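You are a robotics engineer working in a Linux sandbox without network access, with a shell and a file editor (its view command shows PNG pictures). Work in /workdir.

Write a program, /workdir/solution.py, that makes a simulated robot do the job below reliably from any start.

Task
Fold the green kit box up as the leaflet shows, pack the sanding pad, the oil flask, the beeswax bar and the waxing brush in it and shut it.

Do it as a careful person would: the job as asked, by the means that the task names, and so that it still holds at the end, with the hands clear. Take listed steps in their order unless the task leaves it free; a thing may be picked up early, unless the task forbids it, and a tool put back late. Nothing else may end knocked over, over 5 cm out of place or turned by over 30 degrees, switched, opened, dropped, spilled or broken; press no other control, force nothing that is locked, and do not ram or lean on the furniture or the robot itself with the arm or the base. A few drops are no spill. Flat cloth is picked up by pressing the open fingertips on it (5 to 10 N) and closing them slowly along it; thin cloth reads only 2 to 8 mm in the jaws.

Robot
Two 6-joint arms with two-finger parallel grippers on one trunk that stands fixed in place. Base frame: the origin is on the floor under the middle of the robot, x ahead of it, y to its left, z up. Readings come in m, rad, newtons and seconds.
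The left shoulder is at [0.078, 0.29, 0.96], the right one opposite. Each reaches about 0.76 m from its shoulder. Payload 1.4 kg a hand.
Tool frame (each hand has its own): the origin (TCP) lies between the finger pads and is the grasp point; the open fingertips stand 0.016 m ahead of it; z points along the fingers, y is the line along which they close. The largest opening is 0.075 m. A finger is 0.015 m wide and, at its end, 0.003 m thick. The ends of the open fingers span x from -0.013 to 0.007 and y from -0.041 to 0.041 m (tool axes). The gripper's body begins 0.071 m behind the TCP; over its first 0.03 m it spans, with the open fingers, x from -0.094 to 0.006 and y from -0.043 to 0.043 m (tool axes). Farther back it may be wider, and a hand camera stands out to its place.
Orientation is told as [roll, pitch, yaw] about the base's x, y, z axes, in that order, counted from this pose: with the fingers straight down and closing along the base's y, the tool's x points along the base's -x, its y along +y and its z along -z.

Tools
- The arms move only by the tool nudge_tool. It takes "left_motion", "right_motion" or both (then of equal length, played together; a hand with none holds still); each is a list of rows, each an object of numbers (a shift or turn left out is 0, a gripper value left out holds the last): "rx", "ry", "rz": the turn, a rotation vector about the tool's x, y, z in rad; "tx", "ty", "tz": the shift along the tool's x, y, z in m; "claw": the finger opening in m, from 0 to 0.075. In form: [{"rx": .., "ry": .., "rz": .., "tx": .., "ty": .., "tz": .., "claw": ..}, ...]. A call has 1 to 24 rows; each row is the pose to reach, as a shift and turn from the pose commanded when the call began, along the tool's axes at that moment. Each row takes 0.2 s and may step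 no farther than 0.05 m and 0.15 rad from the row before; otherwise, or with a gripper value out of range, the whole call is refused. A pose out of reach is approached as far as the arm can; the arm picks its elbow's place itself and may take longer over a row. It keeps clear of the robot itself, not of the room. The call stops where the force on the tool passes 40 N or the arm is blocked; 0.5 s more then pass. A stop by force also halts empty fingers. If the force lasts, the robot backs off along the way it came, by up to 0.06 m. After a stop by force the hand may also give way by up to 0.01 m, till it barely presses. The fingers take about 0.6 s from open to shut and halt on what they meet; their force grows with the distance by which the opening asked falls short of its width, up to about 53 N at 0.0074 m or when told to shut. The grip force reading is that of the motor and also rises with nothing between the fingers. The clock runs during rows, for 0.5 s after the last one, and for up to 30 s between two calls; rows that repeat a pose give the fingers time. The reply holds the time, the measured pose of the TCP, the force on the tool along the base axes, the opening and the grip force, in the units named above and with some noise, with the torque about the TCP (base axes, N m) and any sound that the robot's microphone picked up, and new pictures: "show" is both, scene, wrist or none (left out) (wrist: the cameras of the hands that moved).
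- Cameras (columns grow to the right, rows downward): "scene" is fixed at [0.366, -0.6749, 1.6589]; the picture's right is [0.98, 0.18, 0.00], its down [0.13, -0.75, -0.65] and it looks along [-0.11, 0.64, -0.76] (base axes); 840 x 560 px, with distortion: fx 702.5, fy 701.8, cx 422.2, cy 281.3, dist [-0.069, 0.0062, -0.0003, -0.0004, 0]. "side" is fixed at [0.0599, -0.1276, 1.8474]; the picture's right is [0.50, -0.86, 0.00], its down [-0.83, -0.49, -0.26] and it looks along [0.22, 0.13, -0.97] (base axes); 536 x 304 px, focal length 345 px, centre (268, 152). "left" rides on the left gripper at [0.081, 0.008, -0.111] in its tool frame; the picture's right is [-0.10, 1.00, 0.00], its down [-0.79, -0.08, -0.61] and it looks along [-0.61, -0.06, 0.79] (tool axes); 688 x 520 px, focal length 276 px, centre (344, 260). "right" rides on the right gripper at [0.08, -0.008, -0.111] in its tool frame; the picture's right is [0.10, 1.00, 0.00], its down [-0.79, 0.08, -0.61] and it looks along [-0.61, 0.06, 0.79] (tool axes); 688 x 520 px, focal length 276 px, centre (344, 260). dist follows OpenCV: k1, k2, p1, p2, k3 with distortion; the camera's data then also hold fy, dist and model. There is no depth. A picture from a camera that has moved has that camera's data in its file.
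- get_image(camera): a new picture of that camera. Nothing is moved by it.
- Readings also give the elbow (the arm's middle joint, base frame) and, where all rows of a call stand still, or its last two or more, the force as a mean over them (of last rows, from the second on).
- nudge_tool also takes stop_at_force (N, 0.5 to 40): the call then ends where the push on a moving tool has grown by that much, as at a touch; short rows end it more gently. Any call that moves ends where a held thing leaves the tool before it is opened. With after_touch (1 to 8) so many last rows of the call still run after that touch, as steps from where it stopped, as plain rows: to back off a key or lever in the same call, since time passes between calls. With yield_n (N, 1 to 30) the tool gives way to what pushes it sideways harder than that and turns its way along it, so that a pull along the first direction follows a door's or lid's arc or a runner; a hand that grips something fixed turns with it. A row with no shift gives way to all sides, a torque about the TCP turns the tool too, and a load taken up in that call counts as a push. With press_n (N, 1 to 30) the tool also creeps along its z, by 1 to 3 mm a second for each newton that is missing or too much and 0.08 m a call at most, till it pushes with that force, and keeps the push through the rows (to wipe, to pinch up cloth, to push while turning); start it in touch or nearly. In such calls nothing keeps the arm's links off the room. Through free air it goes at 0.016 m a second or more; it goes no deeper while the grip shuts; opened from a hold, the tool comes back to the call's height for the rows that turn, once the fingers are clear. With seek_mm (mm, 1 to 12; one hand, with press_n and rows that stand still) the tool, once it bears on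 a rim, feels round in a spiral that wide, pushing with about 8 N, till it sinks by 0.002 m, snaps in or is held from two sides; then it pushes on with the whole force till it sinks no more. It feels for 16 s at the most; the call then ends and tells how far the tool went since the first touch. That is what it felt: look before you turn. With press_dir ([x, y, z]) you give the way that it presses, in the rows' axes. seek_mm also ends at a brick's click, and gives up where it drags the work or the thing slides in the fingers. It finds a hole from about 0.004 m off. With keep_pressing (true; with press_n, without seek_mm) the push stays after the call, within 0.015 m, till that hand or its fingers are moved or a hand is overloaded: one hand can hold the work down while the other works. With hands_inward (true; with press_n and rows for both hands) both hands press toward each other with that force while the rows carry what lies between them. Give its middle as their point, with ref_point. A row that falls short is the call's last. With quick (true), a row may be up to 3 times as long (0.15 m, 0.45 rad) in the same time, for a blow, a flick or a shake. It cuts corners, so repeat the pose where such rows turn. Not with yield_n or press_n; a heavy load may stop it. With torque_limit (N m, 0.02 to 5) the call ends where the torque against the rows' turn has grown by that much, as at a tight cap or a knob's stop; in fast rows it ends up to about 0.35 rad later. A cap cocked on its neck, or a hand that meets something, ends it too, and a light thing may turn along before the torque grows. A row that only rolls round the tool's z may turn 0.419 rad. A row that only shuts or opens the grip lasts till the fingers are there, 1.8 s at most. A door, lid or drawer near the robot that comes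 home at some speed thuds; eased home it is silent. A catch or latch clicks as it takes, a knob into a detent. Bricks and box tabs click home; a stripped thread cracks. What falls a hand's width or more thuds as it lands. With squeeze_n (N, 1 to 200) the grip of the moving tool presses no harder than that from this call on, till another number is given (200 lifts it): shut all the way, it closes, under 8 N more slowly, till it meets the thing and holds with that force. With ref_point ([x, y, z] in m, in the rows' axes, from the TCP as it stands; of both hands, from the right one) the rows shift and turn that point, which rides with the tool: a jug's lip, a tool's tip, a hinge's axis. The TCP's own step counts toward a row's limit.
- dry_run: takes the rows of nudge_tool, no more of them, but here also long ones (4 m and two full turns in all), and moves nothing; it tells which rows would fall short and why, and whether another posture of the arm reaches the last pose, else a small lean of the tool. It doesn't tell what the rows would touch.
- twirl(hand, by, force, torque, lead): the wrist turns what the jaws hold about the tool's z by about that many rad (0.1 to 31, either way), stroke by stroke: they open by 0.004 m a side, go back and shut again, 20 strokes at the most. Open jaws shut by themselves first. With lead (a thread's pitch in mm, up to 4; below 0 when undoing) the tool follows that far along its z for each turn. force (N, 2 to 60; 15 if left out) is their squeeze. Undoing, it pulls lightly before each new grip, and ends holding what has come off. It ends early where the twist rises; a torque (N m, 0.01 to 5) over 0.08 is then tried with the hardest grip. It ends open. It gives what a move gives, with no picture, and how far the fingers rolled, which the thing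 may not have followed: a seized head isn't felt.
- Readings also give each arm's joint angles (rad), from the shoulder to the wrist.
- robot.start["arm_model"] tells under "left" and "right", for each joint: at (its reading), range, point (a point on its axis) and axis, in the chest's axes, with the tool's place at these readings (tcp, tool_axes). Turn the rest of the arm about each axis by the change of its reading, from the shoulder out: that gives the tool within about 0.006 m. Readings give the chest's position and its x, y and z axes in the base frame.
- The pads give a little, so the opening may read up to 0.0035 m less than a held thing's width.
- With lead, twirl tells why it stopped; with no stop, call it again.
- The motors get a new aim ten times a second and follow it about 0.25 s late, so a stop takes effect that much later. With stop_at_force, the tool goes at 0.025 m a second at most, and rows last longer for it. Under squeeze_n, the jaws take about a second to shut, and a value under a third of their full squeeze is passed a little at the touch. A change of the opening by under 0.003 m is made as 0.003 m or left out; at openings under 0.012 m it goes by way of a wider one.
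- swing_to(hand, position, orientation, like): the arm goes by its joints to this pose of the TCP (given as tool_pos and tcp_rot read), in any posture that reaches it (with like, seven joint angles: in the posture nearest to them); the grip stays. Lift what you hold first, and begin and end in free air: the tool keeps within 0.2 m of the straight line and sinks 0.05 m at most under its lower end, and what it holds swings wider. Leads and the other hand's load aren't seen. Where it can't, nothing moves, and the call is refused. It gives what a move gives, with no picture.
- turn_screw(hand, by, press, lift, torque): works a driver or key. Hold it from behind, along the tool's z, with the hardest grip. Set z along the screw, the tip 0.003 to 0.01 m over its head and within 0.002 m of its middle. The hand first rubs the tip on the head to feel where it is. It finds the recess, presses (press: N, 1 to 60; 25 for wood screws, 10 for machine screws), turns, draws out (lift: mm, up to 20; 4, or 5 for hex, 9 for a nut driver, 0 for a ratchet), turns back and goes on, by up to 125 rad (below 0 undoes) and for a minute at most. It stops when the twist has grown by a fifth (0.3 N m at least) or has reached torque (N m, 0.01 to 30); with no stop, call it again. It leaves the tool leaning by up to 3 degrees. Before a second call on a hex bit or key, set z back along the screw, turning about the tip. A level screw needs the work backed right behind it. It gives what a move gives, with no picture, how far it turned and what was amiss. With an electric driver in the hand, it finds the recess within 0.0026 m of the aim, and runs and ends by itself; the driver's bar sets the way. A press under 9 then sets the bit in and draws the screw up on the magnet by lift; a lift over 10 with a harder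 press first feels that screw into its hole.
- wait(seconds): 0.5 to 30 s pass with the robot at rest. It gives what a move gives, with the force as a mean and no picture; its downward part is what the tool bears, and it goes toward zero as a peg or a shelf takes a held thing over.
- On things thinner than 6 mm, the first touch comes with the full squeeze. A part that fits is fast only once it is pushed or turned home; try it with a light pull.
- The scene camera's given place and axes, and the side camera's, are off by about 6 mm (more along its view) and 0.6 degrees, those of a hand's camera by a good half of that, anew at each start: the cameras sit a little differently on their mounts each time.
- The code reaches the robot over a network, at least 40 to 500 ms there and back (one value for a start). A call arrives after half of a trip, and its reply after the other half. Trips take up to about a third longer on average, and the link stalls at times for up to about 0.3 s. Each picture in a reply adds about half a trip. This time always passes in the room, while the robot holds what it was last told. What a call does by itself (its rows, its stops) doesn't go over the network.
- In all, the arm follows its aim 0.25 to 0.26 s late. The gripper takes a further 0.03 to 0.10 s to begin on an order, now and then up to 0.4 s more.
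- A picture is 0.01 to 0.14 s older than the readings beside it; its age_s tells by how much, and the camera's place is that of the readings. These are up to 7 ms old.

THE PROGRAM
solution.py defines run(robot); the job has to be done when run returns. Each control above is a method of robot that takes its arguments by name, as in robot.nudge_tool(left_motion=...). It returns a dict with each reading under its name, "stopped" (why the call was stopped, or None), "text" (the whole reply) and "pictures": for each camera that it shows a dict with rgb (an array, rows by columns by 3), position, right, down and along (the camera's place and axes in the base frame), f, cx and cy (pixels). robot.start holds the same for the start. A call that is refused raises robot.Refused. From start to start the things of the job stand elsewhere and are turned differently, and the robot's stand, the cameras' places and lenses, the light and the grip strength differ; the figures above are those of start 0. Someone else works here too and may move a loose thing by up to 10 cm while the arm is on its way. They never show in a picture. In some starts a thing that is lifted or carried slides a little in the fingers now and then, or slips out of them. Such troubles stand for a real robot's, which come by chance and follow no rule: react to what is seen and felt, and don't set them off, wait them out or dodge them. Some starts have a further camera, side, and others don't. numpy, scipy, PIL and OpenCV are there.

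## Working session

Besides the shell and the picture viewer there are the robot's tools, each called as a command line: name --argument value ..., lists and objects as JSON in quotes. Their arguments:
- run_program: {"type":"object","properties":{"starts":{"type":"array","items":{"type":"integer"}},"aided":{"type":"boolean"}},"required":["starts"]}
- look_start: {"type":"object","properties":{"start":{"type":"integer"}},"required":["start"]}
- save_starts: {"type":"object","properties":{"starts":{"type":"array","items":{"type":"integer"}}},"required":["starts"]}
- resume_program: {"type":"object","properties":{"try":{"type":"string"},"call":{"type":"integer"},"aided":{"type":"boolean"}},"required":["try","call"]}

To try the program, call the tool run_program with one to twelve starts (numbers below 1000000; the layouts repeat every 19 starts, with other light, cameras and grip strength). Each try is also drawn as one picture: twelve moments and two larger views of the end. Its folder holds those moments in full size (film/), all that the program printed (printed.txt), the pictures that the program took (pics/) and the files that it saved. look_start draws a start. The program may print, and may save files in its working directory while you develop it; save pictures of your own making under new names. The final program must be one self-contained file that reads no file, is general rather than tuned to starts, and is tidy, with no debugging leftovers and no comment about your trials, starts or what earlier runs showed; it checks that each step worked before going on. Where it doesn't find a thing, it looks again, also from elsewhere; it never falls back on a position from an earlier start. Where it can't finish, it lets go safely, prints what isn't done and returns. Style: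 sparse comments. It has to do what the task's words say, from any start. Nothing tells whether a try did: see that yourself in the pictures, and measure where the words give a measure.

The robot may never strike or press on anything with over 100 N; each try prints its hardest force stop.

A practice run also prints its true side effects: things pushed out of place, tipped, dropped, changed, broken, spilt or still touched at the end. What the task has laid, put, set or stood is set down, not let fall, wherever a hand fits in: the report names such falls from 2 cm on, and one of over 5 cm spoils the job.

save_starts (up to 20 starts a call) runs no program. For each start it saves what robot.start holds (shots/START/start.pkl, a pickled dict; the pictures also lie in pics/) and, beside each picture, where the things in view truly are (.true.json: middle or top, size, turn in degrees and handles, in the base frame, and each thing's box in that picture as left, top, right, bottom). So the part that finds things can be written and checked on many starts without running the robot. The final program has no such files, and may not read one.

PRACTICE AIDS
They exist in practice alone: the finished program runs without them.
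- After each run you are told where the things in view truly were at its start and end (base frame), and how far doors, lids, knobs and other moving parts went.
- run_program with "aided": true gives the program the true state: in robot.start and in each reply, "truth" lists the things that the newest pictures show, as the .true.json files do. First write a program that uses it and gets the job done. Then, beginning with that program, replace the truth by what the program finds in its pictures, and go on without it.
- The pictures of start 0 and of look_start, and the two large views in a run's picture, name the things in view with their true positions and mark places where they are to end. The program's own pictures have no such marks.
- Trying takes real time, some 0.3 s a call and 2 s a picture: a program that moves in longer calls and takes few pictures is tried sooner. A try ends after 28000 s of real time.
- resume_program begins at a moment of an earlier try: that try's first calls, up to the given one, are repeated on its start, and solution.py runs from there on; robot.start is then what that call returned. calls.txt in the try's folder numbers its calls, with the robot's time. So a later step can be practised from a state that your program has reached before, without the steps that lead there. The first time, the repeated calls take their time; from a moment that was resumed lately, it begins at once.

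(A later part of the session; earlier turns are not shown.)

run_program --starts '[143,144,145,146,147,148,149,150,151,152]'

```text
start 143: the program ran to its end; ended at 1340 s after 916 calls; force stops 1, the hardest at 40 N; side effects: none; picture: runs/058_start143/film.png
truly, at the start (base frame, m): green kit box middle [0.452, 0.103, 0.741], turned 163.0 degrees; sanding pad middle [0.745, -0.289, 0.749], turned 90.0 degrees; green kit box inside top [0.452, 0.102, 0.743], turned 163.0 degrees; oil flask middle [0.515, -0.231, 0.749], turned 73.0 degrees; beeswax bar middle [0.407, -0.293, 0.749], turned -66.0 degrees; waxing brush middle [0.59, -0.304, 0.749], turned 106.0 degrees; green kit box right back ear middle [0.31, 0.043, 0.741], turned to 0.0 degrees (shut 90.0, open 0.0); green kit box right side middle [0.34, 0.139, 0.741], turned to -0.0 degrees (shut 90.0, open 0.0); green kit box right lid wing middle [0.29, -0.055, 0.741], turned to 0.0 degrees (shut 90.0, open 0.0); green kit box back wall middle [0.422, 0.007, 0.741], turned to -0.0 degrees (shut 90.0, open 0.0); green kit box lid middle [0.393, -0.084, 0.741], turned to 0.0 degrees (shut 90.0, open 0.0); green kit box lid flap middle [0.366, -0.171, 0.741], turned to 0.0 degrees (shut 90.0, open 0.0); green kit box right front ear middle [0.37, 0.234, 0.741], turned to -0.0 degrees (shut 90.0, open 0.0); green kit box front wall middle [0.483, 0.2, 0.741], turned to -0.0 degrees (shut 90.0, open 0.0); green kit box left lid wing middle [0.495, -0.119, 0.741], turned to 0.0 degrees (shut 90.0, open 0.0); green kit box left back ear middle [0.535, -0.027, 0.741], turned to 0.0 degrees (shut 90.0, open 0.0)
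truly, at the end (base frame, m): green kit box lid middle [0.401, 0.117, 0.792], turned to 94.0 degrees (shut 90.0, open 0.0); green kit box right lid wing middle [0.314, 0.117, 0.772], turned to 89.8 degrees (shut 90.0, open 0.0); green kit box right side middle [0.309, 0.122, 0.768], turned to 89.7 degrees (shut 90.0, open 0.0); green kit box wall top middle [0.399, 0.195, 0.795], turned to 83.7 degrees (shut 90.0, open 0.0); green kit box right back ear middle [0.34, 0.051, 0.768], turned to 89.5 degrees (shut 90.0, open 0.0); green kit box lid flap middle [0.399, 0.187, 0.768], turned to 85.8 degrees (shut 90.0, open 0.0); green kit box inner wall middle [0.399, 0.191, 0.769], turned to 95.5 degrees (shut 90.0, open 0.0); green kit box back wall middle [0.403, 0.049, 0.768], turned to 87.7 degrees (shut 90.0, open 0.0); green kit box front wall middle [0.399, 0.198, 0.768], turned to 89.5 degrees (shut 90.0, open 0.0); green kit box left side middle [0.492, 0.126, 0.768], turned to 89.7 degrees (shut 90.0, open 0.0); duster middle [0.427, 0.421, 0.759], its own corners [[0.402, 0.458, 0.741], [0.387, 0.369, 0.741], [0.458, 0.407, 0.741], [0.523, 0.457, 0.748]], 21% lying open; leaflet middle [0.739, -0.017, 0.873], turned -89.0 degrees; tray middle [0.63, 0.42, 0.754], turned -90.0 degrees
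truly, parts that move: green kit box right back ear turns from 90 (shut) to 0 (open) degrees: 0 at the start, -28.6 to 163.1 on the way, 89.5 at the end; green kit box right side turns from 90 (shut) to 0 (open) degrees: -0 at the start, -0 to 147.4 on the way, 89.7 at the end; green kit box right lid wing turns from 90 (shut) to 0 (open) degrees: 0 at the start, -0.1 to 166.3 on the way, 89.8 at the end; green kit box back wall turns from 90 (shut) to 0 (open) degrees: -0 at the start, -1.5 to 90.5 on the way, 87.7 at the end; green kit box lid turns from 90 (shut) to 0 (open) degrees: 0 at the start, -0.3 to 94 on the way, 94 at the end; green kit box lid flap turns from 90 (shut) to 0 (open) degrees: 0 at the start, 0 to 117.6 on the way, 85.8 at the end; green kit box right front ear turns from 90 (shut) to 0 (open) degrees: -0 at the start, -28.6 to 163 on the way, 89.6 at the end; green kit box front wall turns from 90 (shut) to 0 (open) degrees: -0 at the start, -0.1 to 91.2 on the way, 89.5 at the end

start 144: the program ran to its end; ended at 1382 s after 914 calls; force stops 0; side effects: none; picture: runs/058_start144/film.png
truly, at the start (base frame, m): green kit box middle [0.474, 0.137, 0.741], turned -172.0 degrees; sanding pad middle [0.452, -0.275, 0.749], turned -89.0 degrees; green kit box inside top [0.474, 0.135, 0.743], turned -172.0 degrees; oil flask middle [0.591, -0.242, 0.749], turned 171.0 degrees; beeswax bar middle [0.371, -0.284, 0.749], turned 18.0 degrees; waxing brush middle [0.362, -0.185, 0.749], turned -114.0 degrees; green kit box right back ear middle [0.371, 0.021, 0.741], turned to 0.0 degrees (shut 90.0, open 0.0); green kit box right side middle [0.357, 0.12, 0.741], turned to -0.0 degrees (shut 90.0, open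 0.0); green kit box right lid wing middle [0.396, -0.076, 0.741], turned to 0.0 degrees (shut 90.0, open 0.0); green kit box right front ear middle [0.343, 0.22, 0.741], turned to -0.0 degrees (shut 90.0, open 0.0); green kit box back wall middle [0.488, 0.037, 0.741], turned to -0.0 degrees (shut 90.0, open 0.0); green kit box lid flap middle [0.514, -0.147, 0.741], turned to 0.0 degrees (shut 90.0, open 0.0); green kit box lid middle [0.501, -0.057, 0.741], turned to 0.0 degrees (shut 90.0, open 0.0); green kit box front wall middle [0.46, 0.237, 0.741], turned to -0.0 degrees (shut 90.0, open 0.0); green kit box wall top middle [0.456, 0.266, 0.741], turned to -0.0 degrees (shut 90.0, open 0.0); green kit box inner wall middle [0.452, 0.295, 0.741], turned to -0.0 degrees (shut 90.0, open 0.0)
truly, at the end (base frame, m): green kit box inside top [0.39, 0.152, 0.743], turned -179.0 degrees; green kit box right lid wing middle [0.303, 0.148, 0.771], turned to 89.2 degrees (shut 90.0, open 0.0); green kit box right side middle [0.299, 0.152, 0.768], turned to 89.7 degrees (shut 90.0, open 0.0); green kit box lid middle [0.39, 0.147, 0.791], turned to 94.7 degrees (shut 90.0, open 0.0); green kit box back wall middle [0.392, 0.079, 0.768], turned to 87.8 degrees (shut 90.0, open 0.0); green kit box wall top middle [0.389, 0.225, 0.795], turned to 80.0 degrees (shut 90.0, open 0.0); green kit box lid flap middle [0.389, 0.216, 0.766], turned to 85.1 degrees (shut 90.0, open 0.0); green kit box inner wall middle [0.389, 0.221, 0.77], turned to 99.1 degrees (shut 90.0, open 0.0); green kit box front wall middle [0.389, 0.228, 0.768], turned to 89.6 degrees (shut 90.0, open 0.0); green kit box left side middle [0.482, 0.155, 0.768], turned to 89.7 degrees (shut 90.0,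 open 0.0); duster middle [0.427, 0.471, 0.759], its own corners [[0.402, 0.508, 0.741], [0.387, 0.419, 0.741], [0.458, 0.457, 0.741], [0.523, 0.507, 0.748]], 21% lying open
truly, parts that move: green kit box right back ear turns from 90 (shut) to 0 (open) degrees: 0 at the start, -24.6 to 162.2 on the way, 89.5 at the end; green kit box right side turns from 90 (shut) to 0 (open) degrees: -0 at the start, -0 to 145.8 on the way, 89.7 at the end; green kit box right lid wing turns from 90 (shut) to 0 (open) degrees: 0 at the start, 0 to 167.8 on the way, 89.2 at the end; green kit box right front ear turns from 90 (shut) to 0 (open) degrees: -0 at the start, -24.6 to 159.9 on the way, 89.6 at the end; green kit box back wall turns from 90 (shut) to 0 (open) degrees: -0 at the start, -1.8 to 90.5 on the way, 87.8 at the end; green kit box lid flap turns from 90 (shut) to 0 (open) degrees: 0 at the start, -9 to 120.9 on the way, 85.1 at the end; green kit box lid turns from 90 (shut) to 0 (open) degrees: 0 at the start, -0.8 to 94.7 on the way, 94.7 at the end; green kit box front wall turns from 90 (shut) to 0 (open) degrees: -0 at the start, -0.1 to 90.9 on the way, 89.6 at the end

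start 145: the program ran to its end; ended at 1375 s after 841 calls; force stops 0; side effects: none; picture: runs/058_start145/film.png
truly, at the start (base frame, m): green kit box middle [0.417, 0.144, 0.741], turned 175.0 degrees; sanding pad middle [0.405, -0.269, 0.749], turned 57.0 degrees; green kit box inside top [0.417, 0.142, 0.743], turned 175.0 degrees; oil flask middle [0.307, -0.324, 0.749], turned 175.0 degrees; beeswax bar middle [0.564, -0.27, 0.749], turned 62.0 degrees; waxing brush middle [0.255, -0.159, 0.749], turned -23.0 degrees; green kit box right back ear middle [0.291, 0.055, 0.741], turned to 0.0 degrees (shut 90.0, open 0.0); green kit box right lid wing middle [0.292, -0.045, 0.741], turned to 0.0 degrees (shut 90.0, open 0.0); green kit box right side middle [0.3, 0.155, 0.741], turned to -0.0 degrees (shut 90.0, open 0.0); green kit box lid flap middle [0.391, -0.142, 0.741], turned to 0.0 degrees (shut 90.0, open 0.0); green kit box back wall middle [0.408, 0.044, 0.741], turned to -0.0 degrees (shut 90.0, open 0.0); green kit box lid middle [0.399, -0.052, 0.741], turned to 0.0 degrees (shut 90.0, open 0.0); green kit box right front ear middle [0.309, 0.254, 0.741], turned to -0.0 degrees (shut 90.0, open 0.0); green kit box left lid wing middle [0.506, -0.065, 0.741], turned to 0.0 degrees (shut 90.0, open 0.0); green kit box left back ear middle [0.526, 0.033, 0.741], turned to 0.0 degrees (shut 90.0, open 0.0); green kit box front wall middle [0.427, 0.244, 0.741], turned to -0.0 degrees (shut 90.0, open 0.0)
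truly, at the end (base frame, m): green kit box right lid wing middle [0.333, 0.142, 0.771], turned to 89.1 degrees (shut 90.0, open 0.0); green kit box right side middle [0.329, 0.146, 0.768], turned to 89.7 degrees (shut 90.0, open 0.0); green kit box lid middle [0.42, 0.142, 0.791], turned to 94.8 degrees (shut 90.0, open 0.0); green kit box back wall middle [0.422, 0.074, 0.768], turned to 87.8 degrees (shut 90.0, open 0.0); green kit box wall top middle [0.418, 0.22, 0.795], turned to 85.1 degrees (shut 90.0, open 0.0); green kit box lid flap middle [0.419, 0.211, 0.766], turned to 85.0 degrees (shut 90.0, open 0.0); green kit box inner wall middle [0.419, 0.216, 0.769], turned to 94.1 degrees (shut 90.0, open 0.0); green kit box front wall middle [0.418, 0.223, 0.768], turned to 89.5 degrees (shut 90.0, open 0.0); green kit box left side middle [0.512, 0.151, 0.768], turned to 89.7 degrees (shut 90.0, open 0.0); leaflet middle [0.689, 0.059, 0.873], turned -91.0 degrees; duster middle [0.377, 0.471, 0.759], its own corners [[0.352, 0.508, 0.741], [0.337, 0.419, 0.741], [0.408, 0.457, 0.741], [0.473, 0.507, 0.748]], 21% lying open
truly, parts that move: green kit box right back ear turns from 90 (shut) to 0 (open) degrees: 0 at the start, -18.5 to 162.6 on the way, 89.5 at the end; green kit box right lid wing turns from 90 (shut) to 0 (open) degrees: 0 at the start, 0 to 163.7 on the way, 89.1 at the end; green kit box right side turns from 90 (shut) to 0 (open) degrees: -0 at the start, -0 to 143.3 on the way, 89.7 at the end; green kit box lid flap turns from 90 (shut) to 0 (open) degrees: 0 at the start, -9.9 to 120.3 on the way, 85 at the end; green kit box back wall turns from 90 (shut) to 0 (open) degrees: -0 at the start, -1.2 to 90.5 on the way, 87.8 at the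 end; green kit box lid turns from 90 (shut) to 0 (open) degrees: 0 at the start, -0.8 to 94.9 on the way, 94.8 at the end; green kit box right front ear turns from 90 (shut) to 0 (open) degrees: -0 at the start, -18.5 to 159.5 on the way, 89.6 at the end; green kit box left lid wing turns from 90 (shut) to 0 (open) degrees: 0 at the start, 0 to 170.2 on the way, 88.1 at the end

start 146: the program ran to its end; ended at 1553 s after 1062 calls; force stops 1, the hardest at 43 N; side effects: none; picture: runs/058_start146/film.png
truly, at the start (base frame, m): green kit box middle [0.394, 0.242, 0.741], turned 159.0 degrees; sanding pad middle [0.444, -0.171, 0.749], turned -33.0 degrees; green kit box inside top [0.394, 0.24, 0.743], turned 159.0 degrees; oil flask middle [0.546, -0.183, 0.749], turned 70.0 degrees; beeswax bar middle [0.272, -0.182, 0.749], turned -84.0 degrees; waxing brush middle [0.343, -0.162, 0.749], turned -41.0 degrees; green kit box back wall middle [0.358, 0.148, 0.741], turned to -0.0 degrees (shut 90.0, open 0.0); green kit box right side middle [0.284, 0.284, 0.741], turned to 0.0 degrees (shut 90.0, open 0.0); green kit box left side middle [0.504, 0.199, 0.741], turned to -0.0 degrees (shut 90.0, open 0.0); green kit box right back ear middle [0.248, 0.191, 0.741], turned to 0.0 degrees (shut 90.0, open 0.0); green kit box front wall middle [0.431, 0.336, 0.741], turned to -0.0 degrees (shut 90.0, open 0.0); green kit box left back ear middle [0.468, 0.106, 0.741], turned to 0.0 degrees (shut 90.0, open 0.0); green kit box lid middle [0.323, 0.059, 0.741], turned to -0.0 degrees (shut 90.0, open 0.0); green kit box wall top middle [0.441, 0.364, 0.741], turned to -0.0 degrees (shut 90.0, open 0.0); green kit box right front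 ear middle [0.32, 0.378, 0.741], turned to -0.0 degrees (shut 90.0, open 0.0); green kit box left front ear middle [0.54, 0.292, 0.741], turned to -0.0 degrees (shut 90.0, open 0.0)
truly, at the end (base frame, m): green kit box right lid wing middle [0.343, 0.185, 0.773], turned to 91.2 degrees (shut 90.0, open 0.0); green kit box right side middle [0.338, 0.19, 0.768], turned to 89.7 degrees (shut 90.0, open 0.0); green kit box wall top middle [0.433, 0.257, 0.795], turned to 85.6 degrees (shut 90.0, open 0.0); green kit box lid middle [0.429, 0.179, 0.793], turned to 93.4 degrees (shut 90.0, open 0.0); green kit box inner wall middle [0.433, 0.253, 0.769], turned to 93.6 degrees (shut 90.0, open 0.0); green kit box front wall middle [0.433, 0.26, 0.768], turned to 89.5 degrees (shut 90.0, open 0.0); green kit box back wall middle [0.426, 0.111, 0.768], turned to 87.7 degrees (shut 90.0, open 0.0); green kit box left lid wing middle [0.515, 0.178, 0.773], turned to 93.1 degrees (shut 90.0, open 0.0); green kit box left side middle [0.521, 0.182, 0.768], turned to 89.7 degrees (shut 90.0, open 0.0); duster middle [0.377, 0.571, 0.759], its own corners [[0.352, 0.608, 0.741], [0.337, 0.519, 0.741], [0.408, 0.557, 0.741], [0.473, 0.607, 0.748]], 21% lying open; leaflet middle [0.693, 0.12, 0.873], turned -90.0 degrees; tray middle [0.58, 0.57, 0.754], turned -90.0 degrees
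truly, parts that move: green kit box back wall turns from 90 (shut) to 0 (open) degrees: -0 at the start, -1.5 to 90.5 on the way, 87.7 at the end; green kit box right side turns from 90 (shut) to 0 (open) degrees: 0 at the start, 0 to 144.3 on the way, 89.7 at the end; green kit box left side turns from 90 (shut) to 0 (open) degrees: -0 at the start, -0 to 144.5 on the way, 89.7 at the end; green kit box right back ear turns from 90 (shut) to 0 (open) degrees: 0 at the start, -20.7 to 160.7 on the way, 89.5 at the end; green kit box front wall turns from 90 (shut) to 0 (open) degrees: -0 at the start, -0.1 to 90.8 on the way, 89.5 at the end; green kit box left back ear turns from 90 (shut) to 0 (open) degrees: 0 at the start, -21.1 to 157.4 on the way, 89.5 at the end; green kit box lid turns from 90 (shut) to 0 (open) degrees: -0 at the start, -0.8 to 93.4 on the way, 93.4 at the end; green kit box wall top turns from 90 (shut) to 0 (open) degrees: -0 at the start, -0 to 87.7 on the way, 85.6 at the end

start 147: the program ran to its end; ended at 1264 s after 818 calls; force stops 1, the hardest at 40 N; side effects: none; picture: runs/058_start147/film.png
truly, at the start (base frame, m): green kit box middle [0.389, 0.133, 0.741], turned -178.0 degrees; sanding pad middle [0.551, -0.244, 0.749], turned -70.0 degrees; green kit box inside top [0.39, 0.132, 0.743], turned -178.0 degrees; oil flask middle [0.466, -0.258, 0.749], turned -137.0 degrees; beeswax bar middle [0.347, -0.259, 0.749], turned -166.0 degrees; waxing brush middle [0.252, -0.252, 0.749], turned -46.0 degrees; green kit box right back ear middle [0.276, 0.028, 0.741], turned to 0.0 degrees (shut 90.0, open 0.0); green kit box right side middle [0.271, 0.128, 0.741], turned to -0.0 degrees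 (shut 90.0, open 0.0); green kit box right lid wing middle [0.291, -0.071, 0.741], turned to 0.0 degrees (shut 90.0, open 0.0); green kit box back wall middle [0.394, 0.033, 0.741], turned to -0.0 degrees (shut 90.0, open 0.0); green kit box lid middle [0.398, -0.063, 0.741], turned to 0.0 degrees (shut 90.0, open 0.0); green kit box right front ear middle [0.267, 0.228, 0.741], turned to -0.0 degrees (shut 90.0, open 0.0); green kit box front wall middle [0.385, 0.234, 0.741], turned to -0.0 degrees (shut 90.0, open 0.0); green kit box left back ear middle [0.511, 0.038, 0.741], turned to 0.0 degrees (shut 90.0, open 0.0); green kit box lid flap middle [0.401, -0.154, 0.741], turned to 0.0 degrees (shut 90.0, open 0.0); green kit box wall top middle [0.384, 0.264, 0.741], turned to -0.0 degrees (shut 90.0, open 0.0)
truly, at the end (base frame, m): green kit box lid middle [0.399, 0.121, 0.792], turned to 94.6 degrees (shut 90.0, open 0.0); green kit box right lid wing middle [0.313, 0.119, 0.771], turned to 90.9 degrees (shut 90.0, open 0.0); green kit box right side middle [0.307, 0.124, 0.768], turned to 89.7 degrees (shut 90.0, open 0.0); green kit box wall top middle [0.396, 0.199, 0.795], turned to 86.5 degrees (shut 90.0, open 0.0); green kit box right back ear middle [0.34, 0.054, 0.768], turned to 89.5 degrees (shut 90.0, open 0.0); green kit box lid flap middle [0.396, 0.19, 0.767], turned to 85.2 degrees (shut 90.0, open 0.0); green kit box inner wall middle [0.396, 0.195, 0.769], turned to 92.7 degrees (shut 90.0, open 0.0); green kit box back wall middle [0.402, 0.053, 0.768], turned to 87.8 degrees (shut 90.0, open 0.0); green kit box front wall middle [0.396, 0.202, 0.768], turned to 89.5 degrees (shut 90.0, open 0.0); green kit box left lid wing middle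 [0.486, 0.127, 0.771], turned to 90.3 degrees (shut 90.0, open 0.0); green kit box left side middle [0.49, 0.132, 0.768], turned to 89.7 degrees (shut 90.0, open 0.0); leaflet middle [0.695, 0.04, 0.873], turned -89.0 degrees; duster middle [0.377, 0.471, 0.759], its own corners [[0.352, 0.508, 0.741], [0.337, 0.419, 0.741], [0.408, 0.457, 0.741], [0.473, 0.507, 0.748]], 21% lying open; tray middle [0.58, 0.47, 0.754], turned -90.0 degrees
truly, parts that move: green kit box right back ear turns from 90 (shut) to 0 (open) degrees: 0 at the start, -21 to 163 on the way, 89.5 at the end; green kit box right side turns from 90 (shut) to 0 (open) degrees: -0 at the start, -0 to 144.4 on the way, 89.7 at the end; green kit box right lid wing turns from 90 (shut) to 0 (open) degrees: 0 at the start, 0 to 170 on the way, 90.9 at the end; green kit box back wall turns from 90 (shut) to 0 (open) degrees: -0 at the start, -0.5 to 90.5 on the way, 87.8 at the end; green kit box lid turns from 90 (shut) to 0 (open) degrees: 0 at the start, -0.2 to 94.9 on the way, 94.6 at the end; green kit box right front ear turns from 90 (shut) to 0 (open) degrees: -0 at the start, -21 to 161.9 on the way, 89.6 at the end; green kit box front wall turns from 90 (shut) to 0 (open) degrees: -0 at the start, -0.1 to 90.6 on the way, 89.5 at the end; green kit box left back ear turns from 90 (shut) to 0 (open) degrees: 0 at the start, -27.9 to 158 on the way, 89.5 at the end

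start 148: the program ran to its end; ended at 1227 s after 793 calls; force stops 0; side effects: none; picture: runs/058_start148/film.png
truly, at the start (base frame, m): green kit box middle [0.437, 0.067, 0.741], turned 166.0 degrees; sanding pad middle [0.413, -0.312, 0.749], turned 79.0 degrees; green kit box inside top [0.437, 0.066, 0.743], turned 166.0 degrees; oil flask middle [0.683, -0.333, 0.749], turned 162.0 degrees; beeswax bar middle [0.541, -0.334, 0.749], turned 72.0 degrees; waxing brush middle [0.314, -0.339, 0.749], turned -85.0 degrees; green kit box right back ear middle [0.298, -0.001, 0.741], turned to 0.0 degrees (shut 90.0, open 0.0); green kit box right side middle [0.322, 0.096, 0.741], turned to 0.0 degrees (shut 90.0, open 0.0); green kit box right lid wing middle [0.285, -0.1, 0.741], turned to 0.0 degrees (shut 90.0, open 0.0); green kit box back wall middle [0.413, -0.031, 0.741], turned to -0.0 degrees (shut 90.0, open 0.0); green kit box right front ear middle [0.347, 0.193, 0.741], turned to -0.0 degrees (shut 90.0, open 0.0); green kit box lid middle [0.39, -0.123, 0.741], turned to -0.0 degrees (shut 90.0, open 0.0); green kit box lid flap middle [0.368, -0.211, 0.741], turned to 0.0 degrees (shut 90.0, open 0.0); green kit box front wall middle [0.461, 0.165, 0.741], turned to -0.0 degrees (shut 90.0, open 0.0); green kit box wall top middle [0.469, 0.194, 0.741], turned to -0.0 degrees (shut 90.0, open 0.0); green kit box left back ear middle [0.527, -0.058, 0.741], turned to 0.0 degrees (shut 90.0, open 0.0)
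truly, at the end (base frame, m): green kit box lid middle [0.408, 0.12, 0.791], turned to 94.7 degrees (shut 90.0, open 0.0); green kit box right lid wing middle [0.321, 0.12, 0.771], turned to 90.6 degrees (shut 90.0, open 0.0); green kit box right side middle [0.316, 0.124, 0.768], turned to 89.7 degrees (shut 90.0, open 0.0); green kit box wall top middle [0.406, 0.198, 0.795], turned to 84.4 degrees (shut 90.0, open 0.0); green kit box right back ear middle [0.347, 0.054, 0.768], turned to 89.5 degrees (shut 90.0, open 0.0); green kit box inner wall middle [0.406, 0.194, 0.769], turned to 94.7 degrees (shut 90.0, open 0.0); green kit box lid flap middle [0.406, 0.189, 0.766], turned to 85.0 degrees (shut 90.0, open 0.0); green kit box back wall middle [0.41, 0.052, 0.768], turned to 87.8 degrees (shut 90.0, open 0.0); green kit box front wall middle [0.406, 0.201, 0.768], turned to 89.5 degrees (shut 90.0, open 0.0); green kit box left side middle [0.499, 0.129, 0.768], turned to 89.7 degrees (shut 90.0, open 0.0); duster middle [0.427, 0.421, 0.759], its own corners [[0.402, 0.458, 0.741], [0.387, 0.369, 0.741], [0.458, 0.407, 0.741], [0.523, 0.457, 0.748]], 21% lying open; leaflet middle [0.742, -0.03, 0.873], turned -90.0 degrees; tray middle [0.63, 0.42, 0.754], turned -90.0 degrees
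truly, parts that move: green kit box right back ear turns from 90 (shut) to 0 (open) degrees: 0 at the start, -32.9 to 157.5 on the way, 89.5 at the end; green kit box right side turns from 90 (shut) to 0 (open) degrees: 0 at the start, 0 to 148.6 on the way, 89.7 at the end; green kit box right lid wing turns from 90 (shut) to 0 (open) degrees: 0 at the start, 0 to 170.3 on the way, 90.6 at the end; green kit box back wall turns from 90 (shut) to 0 (open) degrees: -0 at the start, -0.8 to 90.5 on the way, 87.8 at the end; green kit box right front ear turns from 90 (shut) to 0 (open) degrees: -0 at the start, -33 to 161.5 on the way, 89.6 at the end; green kit box lid turns from 90 (shut) to 0 (open) degrees: -0 at the start, -0.2 to 94.7 on the way, 94.7 at the end; green kit box lid flap turns from 90 (shut) to 0 (open) degrees: 0 at the start, -3 to 119.2 on the way, 85 at the end; green kit box front wall turns from 90 (shut) to 0 (open) degrees: -0 at the start, -0.1 to 91.1 on the way, 89.5 at the end

start 149: the program ran to its end; ended at 1388 s after 942 calls; force stops 1, the hardest at 40 N; side effects: none; picture: runs/058_start149/film.png
truly, at the start (base frame, m): green kit box middle [0.344, 0.096, 0.741], turned 163.0 degrees; sanding pad middle [0.392, -0.228, 0.749], turned 89.0 degrees; green kit box inside top [0.344, 0.095, 0.743], turned 163.0 degrees; oil flask middle [0.488, -0.267, 0.749], turned -106.0 degrees; beeswax bar middle [0.492, -0.154, 0.749], turned 177.0 degrees; waxing brush middle [0.274, -0.25, 0.749], turned -110.0 degrees; green kit box back wall middle [0.315, 0.0, 0.741], turned to -0.0 degrees (shut 90.0, open 0.0); green kit box right back ear middle [0.202, 0.035, 0.741], turned to 0.0 degrees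 (shut 90.0, open 0.0); green kit box right side middle [0.231, 0.131, 0.741], turned to -0.0 degrees (shut 90.0, open 0.0); green kit box lid middle [0.287, -0.091, 0.741], turned to -0.0 degrees (shut 90.0, open 0.0); green kit box right lid wing middle [0.184, -0.063, 0.741], turned to 0.0 degrees (shut 90.0, open 0.0); green kit box lid flap middle [0.261, -0.178, 0.741], turned to 0.0 degrees (shut 90.0, open 0.0); green kit box left back ear middle [0.428, -0.034, 0.741], turned to 0.0 degrees (shut 90.0, open 0.0); green kit box front wall middle [0.374, 0.193, 0.741], turned to -0.0 degrees (shut 90.0, open 0.0); green kit box right front ear middle [0.261, 0.226, 0.741], turned to -0.0 degrees (shut 90.0, open 0.0); green kit box left side middle [0.457, 0.062, 0.741], turned to -0.0 degrees (shut 90.0, open 0.0)
truly, at the end (base frame, m): green kit box middle [0.392, 0.171, 0.741], turned -180.0 degrees; green kit box inside top [0.392, 0.17, 0.743], turned -180.0 degrees; green kit box right side middle [0.3, 0.171, 0.768], turned to 89.8 degrees (shut 90.0, open 0.0); green kit box right lid wing middle [0.304, 0.167, 0.771], turned to 88.1 degrees (shut 90.0, open 0.0); green kit box wall top middle [0.392, 0.242, 0.795], turned to 76.4 degrees (shut 90.0, open 0.0); green kit box inner wall middle [0.392, 0.239, 0.77], turned to 102.6 degrees (shut 90.0, open 0.0); green kit box lid middle [0.392, 0.164, 0.791], turned to 94.9 degrees (shut 90.0, open 0.0); green kit box front wall middle [0.392, 0.246, 0.768], turned to 89.6 degrees (shut 90.0, open 0.0); green kit box lid flap middle [0.392, 0.234, 0.766], turned to 84.9 degrees (shut 90.0, open 0.0); green kit box back wall middle [0.392, 0.096, 0.768], turned to 87.8 degrees (shut 90.0, open 0.0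); green kit box left lid wing middle [0.479, 0.167, 0.771], turned to 89.9 degrees (shut 90.0, open 0.0); green kit box left side middle [0.484, 0.172, 0.768], turned to 89.8 degrees (shut 90.0, open 0.0); duster middle [0.377, 0.471, 0.759], its own corners [[0.352, 0.508, 0.741], [0.337, 0.419, 0.741], [0.408, 0.457, 0.741], [0.473, 0.507, 0.748]], 21% lying open; tray middle [0.58, 0.47, 0.754], turned -90.0 degrees
truly, parts that move: green kit box back wall turns from 90 (shut) to 0 (open) degrees: -0 at the start, -1.1 to 90.5 on the way, 87.8 at the end; green kit box right back ear turns from 90 (shut) to 0 (open) degrees: 0 at the start, -26.6 to 162.4 on the way, 89.5 at the end; green kit box right side turns from 90 (shut) to 0 (open) degrees: -0 at the start, -0 to 146.2 on the way, 89.8 at the end; green kit box lid turns from 90 (shut) to 0 (open) degrees: -0 at the start, -0.4 to 94.9 on the way, 94.9 at the end; green kit box right lid wing turns from 90 (shut) to 0 (open) degrees: 0 at the start, 0 to 167.2 on the way, 88.1 at the end; green kit box lid flap turns from 90 (shut) to 0 (open) degrees: 0 at the start, -11.1 to 120.3 on the way, 84.9 at the end; green kit box left back ear turns from 90 (shut) to 0 (open) degrees: 0 at the start, -19.1 to 158.7 on the way, 89.5 at the end; green kit box front wall turns from 90 (shut) to 0 (open) degrees: -0 at the start, -0.1 to 90.6 on the way, 89.6 at the end

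start 150: the program ran to its end; ended at 1417 s after 926 calls; force stops 1, the hardest at 40 N; side effects: none; picture: runs/058_start150/film.png
truly, at the start (base frame, m): green kit box middle [0.462, 0.049, 0.741], turned -7.0 degrees; sanding pad middle [0.49, -0.223, 0.749], turned 42.0 degrees; green kit box inside top [0.462, 0.051, 0.743], turned -7.0 degrees; oil flask middle [0.62, -0.249, 0.749], turned 171.0 degrees; beeswax bar middle [0.394, -0.246, 0.749], turned -167.0 degrees; waxing brush middle [0.358, -0.162, 0.749], turned 48.0 degrees; green kit box left side middle [0.345, 0.063, 0.741], turned to -0.0 degrees (shut 90.0, open 0.0); green kit box left front ear middle [0.333, -0.036, 0.741], turned to -0.0 degrees (shut 90.0, open 0.0); green kit box left back ear middle [0.357, 0.163, 0.741], turned to 0.0 degrees (shut 90.0, open 0.0); green kit box front wall middle [0.45, -0.051, 0.741], turned to -0.0 degrees (shut 90.0, open 0.0); green kit box wall top middle [0.446, -0.081, 0.741], turned to -0.0 degrees (shut 90.0, open 0.0); green kit box inner wall middle [0.443, -0.11, 0.741], turned to -0.0 degrees (shut 90.0, open 0.0); green kit box back wall middle [0.474, 0.149, 0.741], turned to -0.0 degrees (shut 90.0, open 0.0); green kit box left lid wing middle [0.38, 0.26, 0.741], turned to 0.0 degrees (shut 90.0, open 0.0); green kit box lid middle [0.486, 0.244, 0.741], turned to 0.0 degrees (shut 90.0, open 0.0); green kit box right side middle [0.579, 0.035, 0.741], turned to -0.0 degrees (shut 90.0, open 0.0)
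truly, at the end (base frame, m): green kit box wall top middle [0.422, -0.212, 0.795], turned to 79.7 degrees (shut 90.0, open 0.0); green kit box left lid wing middle [0.336, -0.136, 0.773], turned to 90.3 degrees (shut 90.0, open 0.0); green kit box left side middle [0.331, -0.141, 0.768], turned to 89.7 degrees (shut 90.0, open 0.0); green kit box inner wall middle [0.422, -0.208, 0.77], turned to 99.4 degrees (shut 90.0, open 0.0); green kit box lid flap middle [0.422, -0.204, 0.769], turned to 86.1 degrees (shut 90.0, open 0.0); green kit box front wall middle [0.422, -0.215, 0.768], turned to 89.6 degrees (shut 90.0, open 0.0); green kit box lid middle [0.423, -0.134, 0.793], turned to 93.7 degrees (shut 90.0, open 0.0); green kit box back wall middle [0.423, -0.066, 0.768], turned to 87.7 degrees (shut 90.0, open 0.0); green kit box right lid wing middle [0.51, -0.137, 0.773], turned to 90.2 degrees (shut 90.0, open 0.0); duster middle [0.477, 0.521, 0.759], its own corners [[0.452, 0.558, 0.741], [0.437, 0.469, 0.741], [0.508, 0.507, 0.741], [0.573, 0.557, 0.748]], 21% lying open; green kit box right side middle [0.514, -0.142, 0.768], turned to 89.7 degrees (shut 90.0, open 0.0); tray middle [0.68, 0.52, 0.754], turned -90.0 degrees
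truly, parts that move: green kit box left side turns from 90 (shut) to 0 (open) degrees: -0 at the start, -0 to 145.2 on the way, 89.7 at the end; green kit box left front ear turns from 90 (shut) to 0 (open) degrees: -0 at the start, -23 to 162.4 on the way, 90.1 at the end; green kit box left back ear turns from 90 (shut) to 0 (open) degrees: 0 at the start, -23 to 162.6 on the way, 89.5 at the end; green kit box front wall turns from 90 (shut) to 0 (open) degrees: -0 at the start, -0.1 to 90.9 on the way, 89.6 at the end; green kit box wall top turns from 90 (shut) to 0 (open) degrees: -0 at the start, -0.2 to 86.1 on the way, 79.7 at the end; green kit box inner wall turns from 90 (shut) to 0 (open) degrees: -0 at the start, -0.2 to 125.5 on the way, 99.4 at the end; green kit box back wall turns from 90 (shut) to 0 (open) degrees: -0 at the start, -0.5 to 90.5 on the way, 87.7 at the end; green kit box left lid wing turns from 90 (shut) to 0 (open) degrees: 0 at the start, 0 to 167.4 on the way, 90.3 at the end

start 151: the program ran to its end; ended at 1357 s after 861 calls; force stops 0; side effects: none; picture: runs/058_start151/film.png
truly, at the start (base frame, m): green kit box middle [0.353, 0.135, 0.741], turned -164.0 degrees; sanding pad middle [0.382, -0.239, 0.749], turned 23.0 degrees; green kit box inside top [0.354, 0.134, 0.743], turned -164.0 degrees; oil flask middle [0.61, -0.293, 0.749], turned -24.0 degrees; beeswax bar middle [0.48, -0.213, 0.749], turned 20.0 degrees; waxing brush middle [0.276, -0.253, 0.749], turned -136.0 degrees; green kit box right back ear middle [0.268, 0.006, 0.742], turned to 0.0 degrees (shut 90.0, open 0.0); green kit box right side middle [0.24, 0.102, 0.741], turned to 0.0 degrees (shut 90.0, open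 0.0); green kit box back wall middle [0.382, 0.039, 0.741], turned to -0.0 degrees (shut 90.0, open 0.0); green kit box right lid wing middle [0.307, -0.086, 0.741], turned to 0.0 degrees (shut 90.0, open 0.0); green kit box lid middle [0.409, -0.053, 0.741], turned to -0.0 degrees (shut 90.0, open 0.0); green kit box lid flap middle [0.435, -0.14, 0.741], turned to 0.0 degrees (shut 90.0, open 0.0); green kit box right front ear middle [0.212, 0.198, 0.741], turned to 0.0 degrees (shut 90.0, open 0.0); green kit box front wall middle [0.325, 0.232, 0.741], turned to -0.0 degrees (shut 90.0, open 0.0); green kit box left back ear middle [0.495, 0.073, 0.742], turned to 0.0 degrees (shut 90.0, open 0.0); green kit box wall top middle [0.316, 0.261, 0.741], turned to 0.0 degrees (shut 90.0, open 0.0)
truly, at the end (base frame, m): green kit box middle [0.375, 0.153, 0.741], turned 180.0 degrees; green kit box wall top middle [0.375, 0.224, 0.795], turned to 85.9 degrees (shut 90.0, open 0.0); green kit box right lid wing middle [0.289, 0.149, 0.772], turned to 92.7 degrees (shut 90.0, open 0.0); green kit box right side middle [0.283, 0.153, 0.768], turned to 89.7 degrees (shut 90.0, open 0.0); green kit box inner wall middle [0.375, 0.22, 0.769], turned to 93.3 degrees (shut 90.0, open 0.0); green kit box front wall middle [0.375, 0.227, 0.768], turned to 89.5 degrees (shut 90.0, open 0.0); green kit box lid middle [0.375, 0.146, 0.792], turned to 94.5 degrees (shut 90.0, open 0.0); green kit box lid flap middle [0.375, 0.216, 0.767], turned to 85.3 degrees (shut 90.0, open 0.0); green kit box back wall middle [0.374, 0.078, 0.768], turned to 87.8 degrees (shut 90.0, open 0.0); green kit box left lid wing middle [0.461, 0.148, 0.772], turned to 91.6 degrees (shut 90.0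, open 0.0); green kit box left side middle [0.466, 0.152, 0.768], turned to 89.7 degrees (shut 90.0, open 0.0); duster middle [0.327, 0.471, 0.759], its own corners [[0.302, 0.508, 0.741], [0.287, 0.419, 0.741], [0.358, 0.457, 0.741], [0.423, 0.507, 0.748]], 21% lying open; tray middle [0.53, 0.47, 0.754], turned -90.0 degrees; leaflet middle [0.643, 0.021, 0.873], turned -90.0 degrees
truly, parts that move: green kit box right back ear turns from 90 (shut) to 0 (open) degrees: 0 at the start, -28.2 to 162.3 on the way, 89.5 at the end; green kit box right side turns from 90 (shut) to 0 (open) degrees: 0 at the start, 0 to 147.2 on the way, 89.7 at the end; green kit box back wall turns from 90 (shut) to 0 (open) degrees: -0 at the start, -0.9 to 90.5 on the way, 87.8 at the end; green kit box right lid wing turns from 90 (shut) to 0 (open) degrees: 0 at the start, 0 to 170.3 on the way, 92.7 at the end; green kit box lid turns from 90 (shut) to 0 (open) degrees: -0 at the start, -0.3 to 94.5 on the way, 94.5 at the end; green kit box lid flap turns from 90 (shut) to 0 (open) degrees: 0 at the start, -3.8 to 119.3 on the way, 85.3 at the end; green kit box right front ear turns from 90 (shut) to 0 (open) degrees: 0 at the start, -28.3 to 160.4 on the way, 89.6 at the end; green kit box front wall turns from 90 (shut) to 0 (open) degrees: -0 at the start, -0.1 to 90.6 on the way, 89.5 at the end

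start 152: the program ran to its end; ended at 1530 s after 883 calls; force stops 0; side effects: none; picture: runs/058_start152/film.png
truly, at the start (base frame, m): green kit box middle [0.372, 0.185, 0.741], turned 178.0 degrees; sanding pad middle [0.345, -0.188, 0.749], turned 46.0 degrees; green kit box inside top [0.372, 0.183, 0.743], turned 178.0 degrees; oil flask middle [0.447, -0.19, 0.749], turned -93.0 degrees; beeswax bar middle [0.565, -0.154, 0.749], turned -83.0 degrees; waxing brush middle [0.233, -0.119, 0.749], turned 127.0 degrees; green kit box lid flap middle [0.362, -0.102, 0.741], turned to 0.0 degrees (shut 90.0, open 0.0); green kit box lid middle [0.366, -0.011, 0.741], turned to 0.0 degrees (shut 90.0, open 0.0); green kit box right side middle [0.254, 0.189, 0.741], turned to -0.0 degrees (shut 90.0, open 0.0); green kit box right back ear middle [0.251, 0.089, 0.741], turned to 0.0 degrees (shut 90.0, open 0.0); green kit box back wall middle [0.369, 0.084, 0.741], turned to -0.0 degrees (shut 90.0, open 0.0); green kit box right lid wing middle [0.258, -0.011, 0.741], turned to 0.0 degrees (shut 90.0, open 0.0); green kit box left lid wing middle [0.472, -0.018, 0.741], turned to 0.0 degrees (shut 90.0, open 0.0); green kit box right front ear middle [0.258, 0.289, 0.741], turned to -0.0 degrees (shut 90.0, open 0.0); green kit box front wall middle [0.376, 0.286, 0.741], turned to -0.0 degrees (shut 90.0, open 0.0); green kit box wall top middle [0.377, 0.316, 0.741], turned to -0.0 degrees (shut 90.0, open 0.0)
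truly, at the end (base frame, m): green kit box middle [0.376, 0.188, 0.741], turned -178.0 degrees; green kit box inside top [0.376, 0.186, 0.743], turned -178.0 degrees; green kit box lid middle [0.376, 0.181, 0.791], turned to 94.9 degrees (shut 90.0, open 0.0); green kit box right lid wing middle [0.289, 0.18, 0.771], turned to 90.8 degrees (shut 90.0, open 0.0); green kit box right side middle [0.284, 0.185, 0.768], turned to 89.7 degrees (shut 90.0, open 0.0); green kit box right back ear middle [0.316, 0.115, 0.768], turned to 89.7 degrees (shut 90.0, open 0.0); green kit box wall top middle [0.373, 0.259, 0.795], turned to 83.0 degrees (shut 90.0, open 0.0); green kit box back wall middle [0.379, 0.113, 0.768], turned to 87.8 degrees (shut 90.0, open 0.0); green kit box inner wall middle [0.373, 0.255, 0.769], turned to 96.2 degrees (shut 90.0, open 0.0); green kit box lid flap middle [0.373, 0.251, 0.766], turned to 84.8 degrees (shut 90.0, open 0.0); green kit box front wall middle [0.373, 0.262, 0.768], turned to 89.5 degrees (shut 90.0, open 0.0); green kit box left lid wing middle [0.463, 0.187, 0.771], turned to 89.5 degrees (shut 90.0, open 0.0); green kit box left side middle [0.467, 0.192, 0.768], turned to 89.8 degrees (shut 90.0, open 0.0); leaflet middle [0.639, 0.116, 0.873], turned -91.0 degrees; duster middle [0.327, 0.571, 0.759], its own corners [[0.302, 0.608, 0.741], [0.287, 0.519, 0.741], [0.358, 0.557, 0.741], [0.423, 0.607, 0.748]], 21% lying open
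truly, parts that move: green kit box lid flap turns from 90 (shut) to 0 (open) degrees: 0 at the start, -3.3 to 117.7 on the way, 84.8 at the end; green kit box lid turns from 90 (shut) to 0 (open) degrees: 0 at the start, -0.9 to 95 on the way, 94.9 at the end; green kit box right side turns from 90 (shut) to 0 (open) degrees: -0 at the start, -0 to 143.7 on the way, 89.7 at the end; green kit box right back ear turns from 90 (shut) to 0 (open) degrees: 0 at the start, -19.5 to 162.6 on the way, 89.7 at the end; green kit box back wall turns from 90 (shut) to 0 (open) degrees: -0 at the start, -1.5 to 90.5 on the way, 87.8 at the end; green kit box right lid wing turns from 90 (shut) to 0 (open) degrees: 0 at the start, 0 to 167.9 on the way, 90.8 at the end; green kit box left lid wing turns from 90 (shut) to 0 (open) degrees: 0 at the start, 0 to 165.3 on the way, 89.5 at the end; green kit box right front ear turns from 90 (shut) to 0 (open) degrees: -0 at the start, -19.6 to 160.2 on the way, 89.6 at the end
```

```bash
cd /workdir; python3 final.py tmp/fin.py; cmp tmp/fin.py solution.py && echo "solution.py = tidy build"; for d in runs/058_*; do echo "$d printed: [$(cat $d/printed.txt 2>/dev/null | head -c 300)] clicks: $(grep -c -i click $d/calls.txt)"; done; ls runs/058_start143 runs/058_start143/film; tail -5 runs/058_start143/calls.txt | cut -c1-200; cat tmp/pics.py
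```

```text
solution.py = tidy build
runs/058_start143 printed: [] clicks: 0
runs/058_start144 printed: [] clicks: 0
runs/058_start145 printed: [] clicks: 0
runs/058_start146 printed: [] clicks: 0
runs/058_start147 printed: [] clicks: 0
runs/058_start148 printed: [] clicks: 0
runs/058_start149 printed: [] clicks: 0
runs/058_start150 printed: [] clicks: 0
runs/058_start151 printed: [] clicks: 0
runs/058_start152 printed: [] clicks: 0
runs/058_start143:
calls.txt
film
film.png
pics
printed.txt
solution.py

runs/058_start143/film:
00_0s.png
01_97s.png
02_220s.png
03_402s.png
04_564s.png
05_758s.png
06_919s.png
07_1026s.png
08_1087s.png
09_1223s.png
10_1299s.png
11_1340s.png
912 1332.9 s get_image
913 1333.0 s get_image
914 1339.8 s nudge_tool
915 1339.9 s get_image
916 1340.1 s get_image
import pickle,glob,re
def pics(d):
    log=pickle.load(open(d+'/log.pkl','rb')); fs=sorted([f for f in glob.glob(d+'/pics/*.png') if not f.split('/')[-1].startswith('000_')],key=lambda f:int(f.split('/')[-1].split('_')[0]))
    assert len(fs)==len(log),(len(fs),len(log))
    return {e['call']:dict(e,file=f) for e,f in zip(log,fs)}
```

View /workdir/runs/058_start146/film.png

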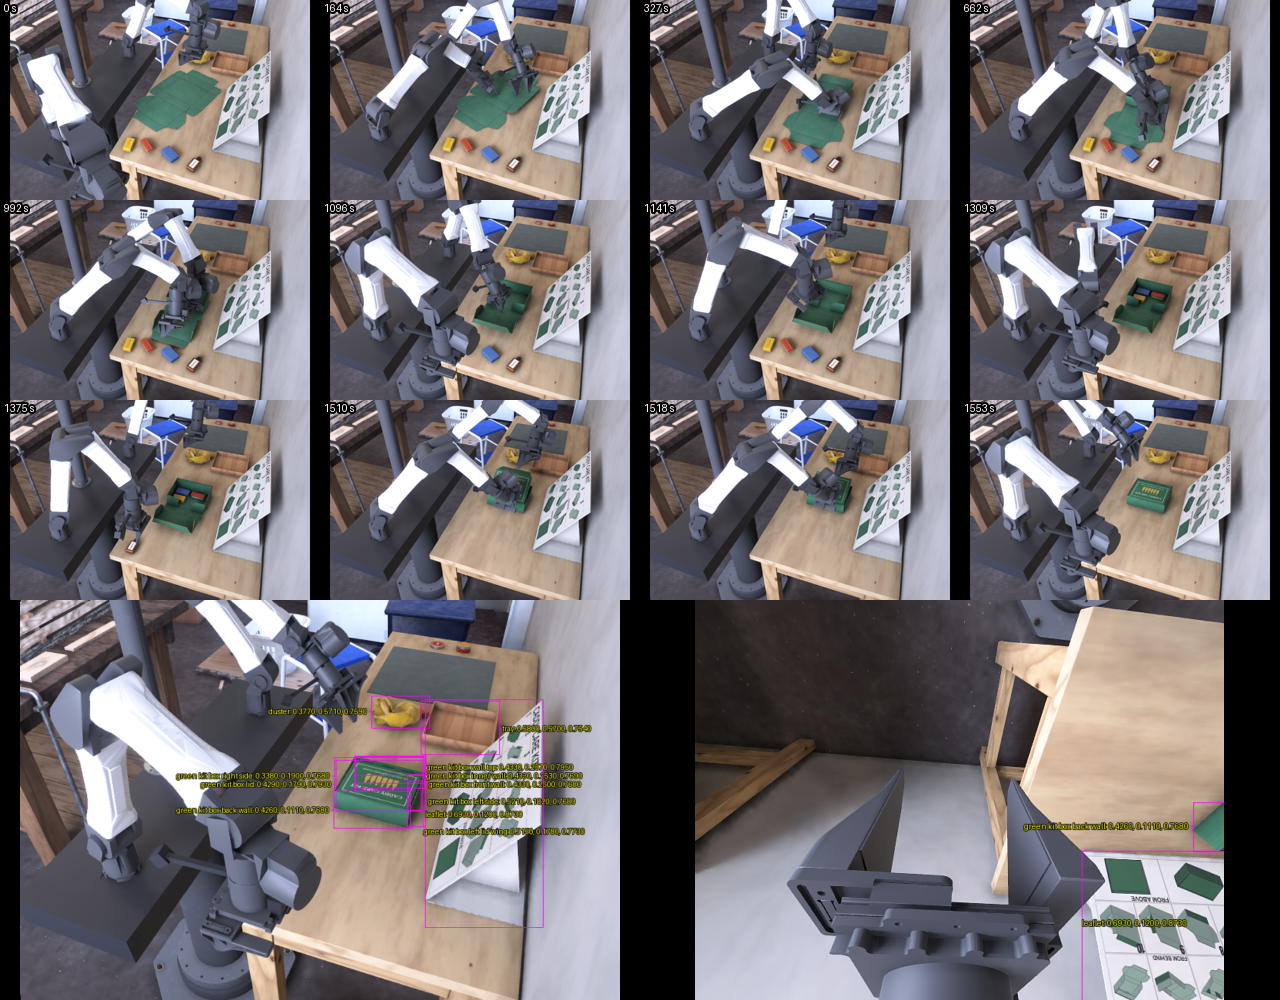

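```bash
cd /workdir; export OMP_NUM_THREADS=1; python3 - <<'E'
import glob,cv2,numpy as np
A,B,C=[],[],[]
def crop(im,c,r,label,size=(300,240)):
    h,w=im.shape[:2]; rx,ry=r,int(r*.8); x=int(np.clip(c[0],rx,w-rx)); y=int(np.clip(c[1],ry,h-ry))
    o=cv2.resize(im[y-ry:y+ry,x-rx:x+rx],size,interpolation=cv2.INTER_CUBIC); o=(255*(o/255.)**.75).astype('u1')
    cv2.putText(o,label,(3,14),0,.5,(0,255,255),1); return o
def masks(im):
    b,g,r=[im[...,i].astype(float)+8 for i in range(3)]
    return (g>1.2*r)&(g>1.02*b),(b>1.45*r)&(b>1.2*g),(r>1.7*g)&(r>1.7*b)
for d in sorted(glob.glob('runs/058_*')):
    fs=sorted(glob.glob(d+'/pics/*.png'),key=lambda f:int(f.split('/')[-1].split('_')[0]))
    hand=[f for f in fs if 'left' in f or 'right' in f]
    cands=[]
    for f in hand[-26:]:
        im=cv2.imread(f); G,Bl,R=masks(im)
        G=cv2.morphologyEx(G.astype('u1'),cv2.MORPH_OPEN,np.ones((5,5)))
        n,lab,st,_=cv2.connectedComponentsWithStats(cv2.dilate(G,np.ones((9,9))))
        if n<2: continue
        k=1+st[1:,4].argmax(); H=np.zeros_like(G); cv2.fillConvexPoly(H,cv2.convexHull(cv2.findNonZero((lab==k).astype('u1'))),1)
        s=min((Bl&(H>0)).sum(),(R&(H>0)).sum())
        if s>450: cands.append((f,np.argwhere((Bl|R)&(H>0)).mean(0)[::-1],s))
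    late=cands[-4:]; f,c,s=[x for x in late if x[2]>.45*max(y[2] for y in late)][-1]
    A.append(crop(cv2.imread(f),c,170,d[-3:]+' '+f.split('/')[-1]))
    im=cv2.imread(hand[-1]); G=masks(im)[0]; G=cv2.morphologyEx(G.astype('u1'),cv2.MORPH_OPEN,np.ones((7,7)))
    B.append(crop(im,np.median(np.argwhere(G),0)[::-1],170,d[-3:]+' end'))
    C.append(cv2.resize(cv2.imread(sorted(glob.glob(d+'/film/*.png'))[-1]),(300,240),interpolation=cv2.INTER_AREA))
cv2.imwrite('tmp/chk1.png',np.vstack([np.hstack(X[k:k+5]) for k in (0,5) for X in (A,B)]))
cv2.imwrite('tmp/chk2.png',np.vstack([np.hstack(C[k:k+5]) for k in (0,5)]))
E
```

```text
(no output)
```

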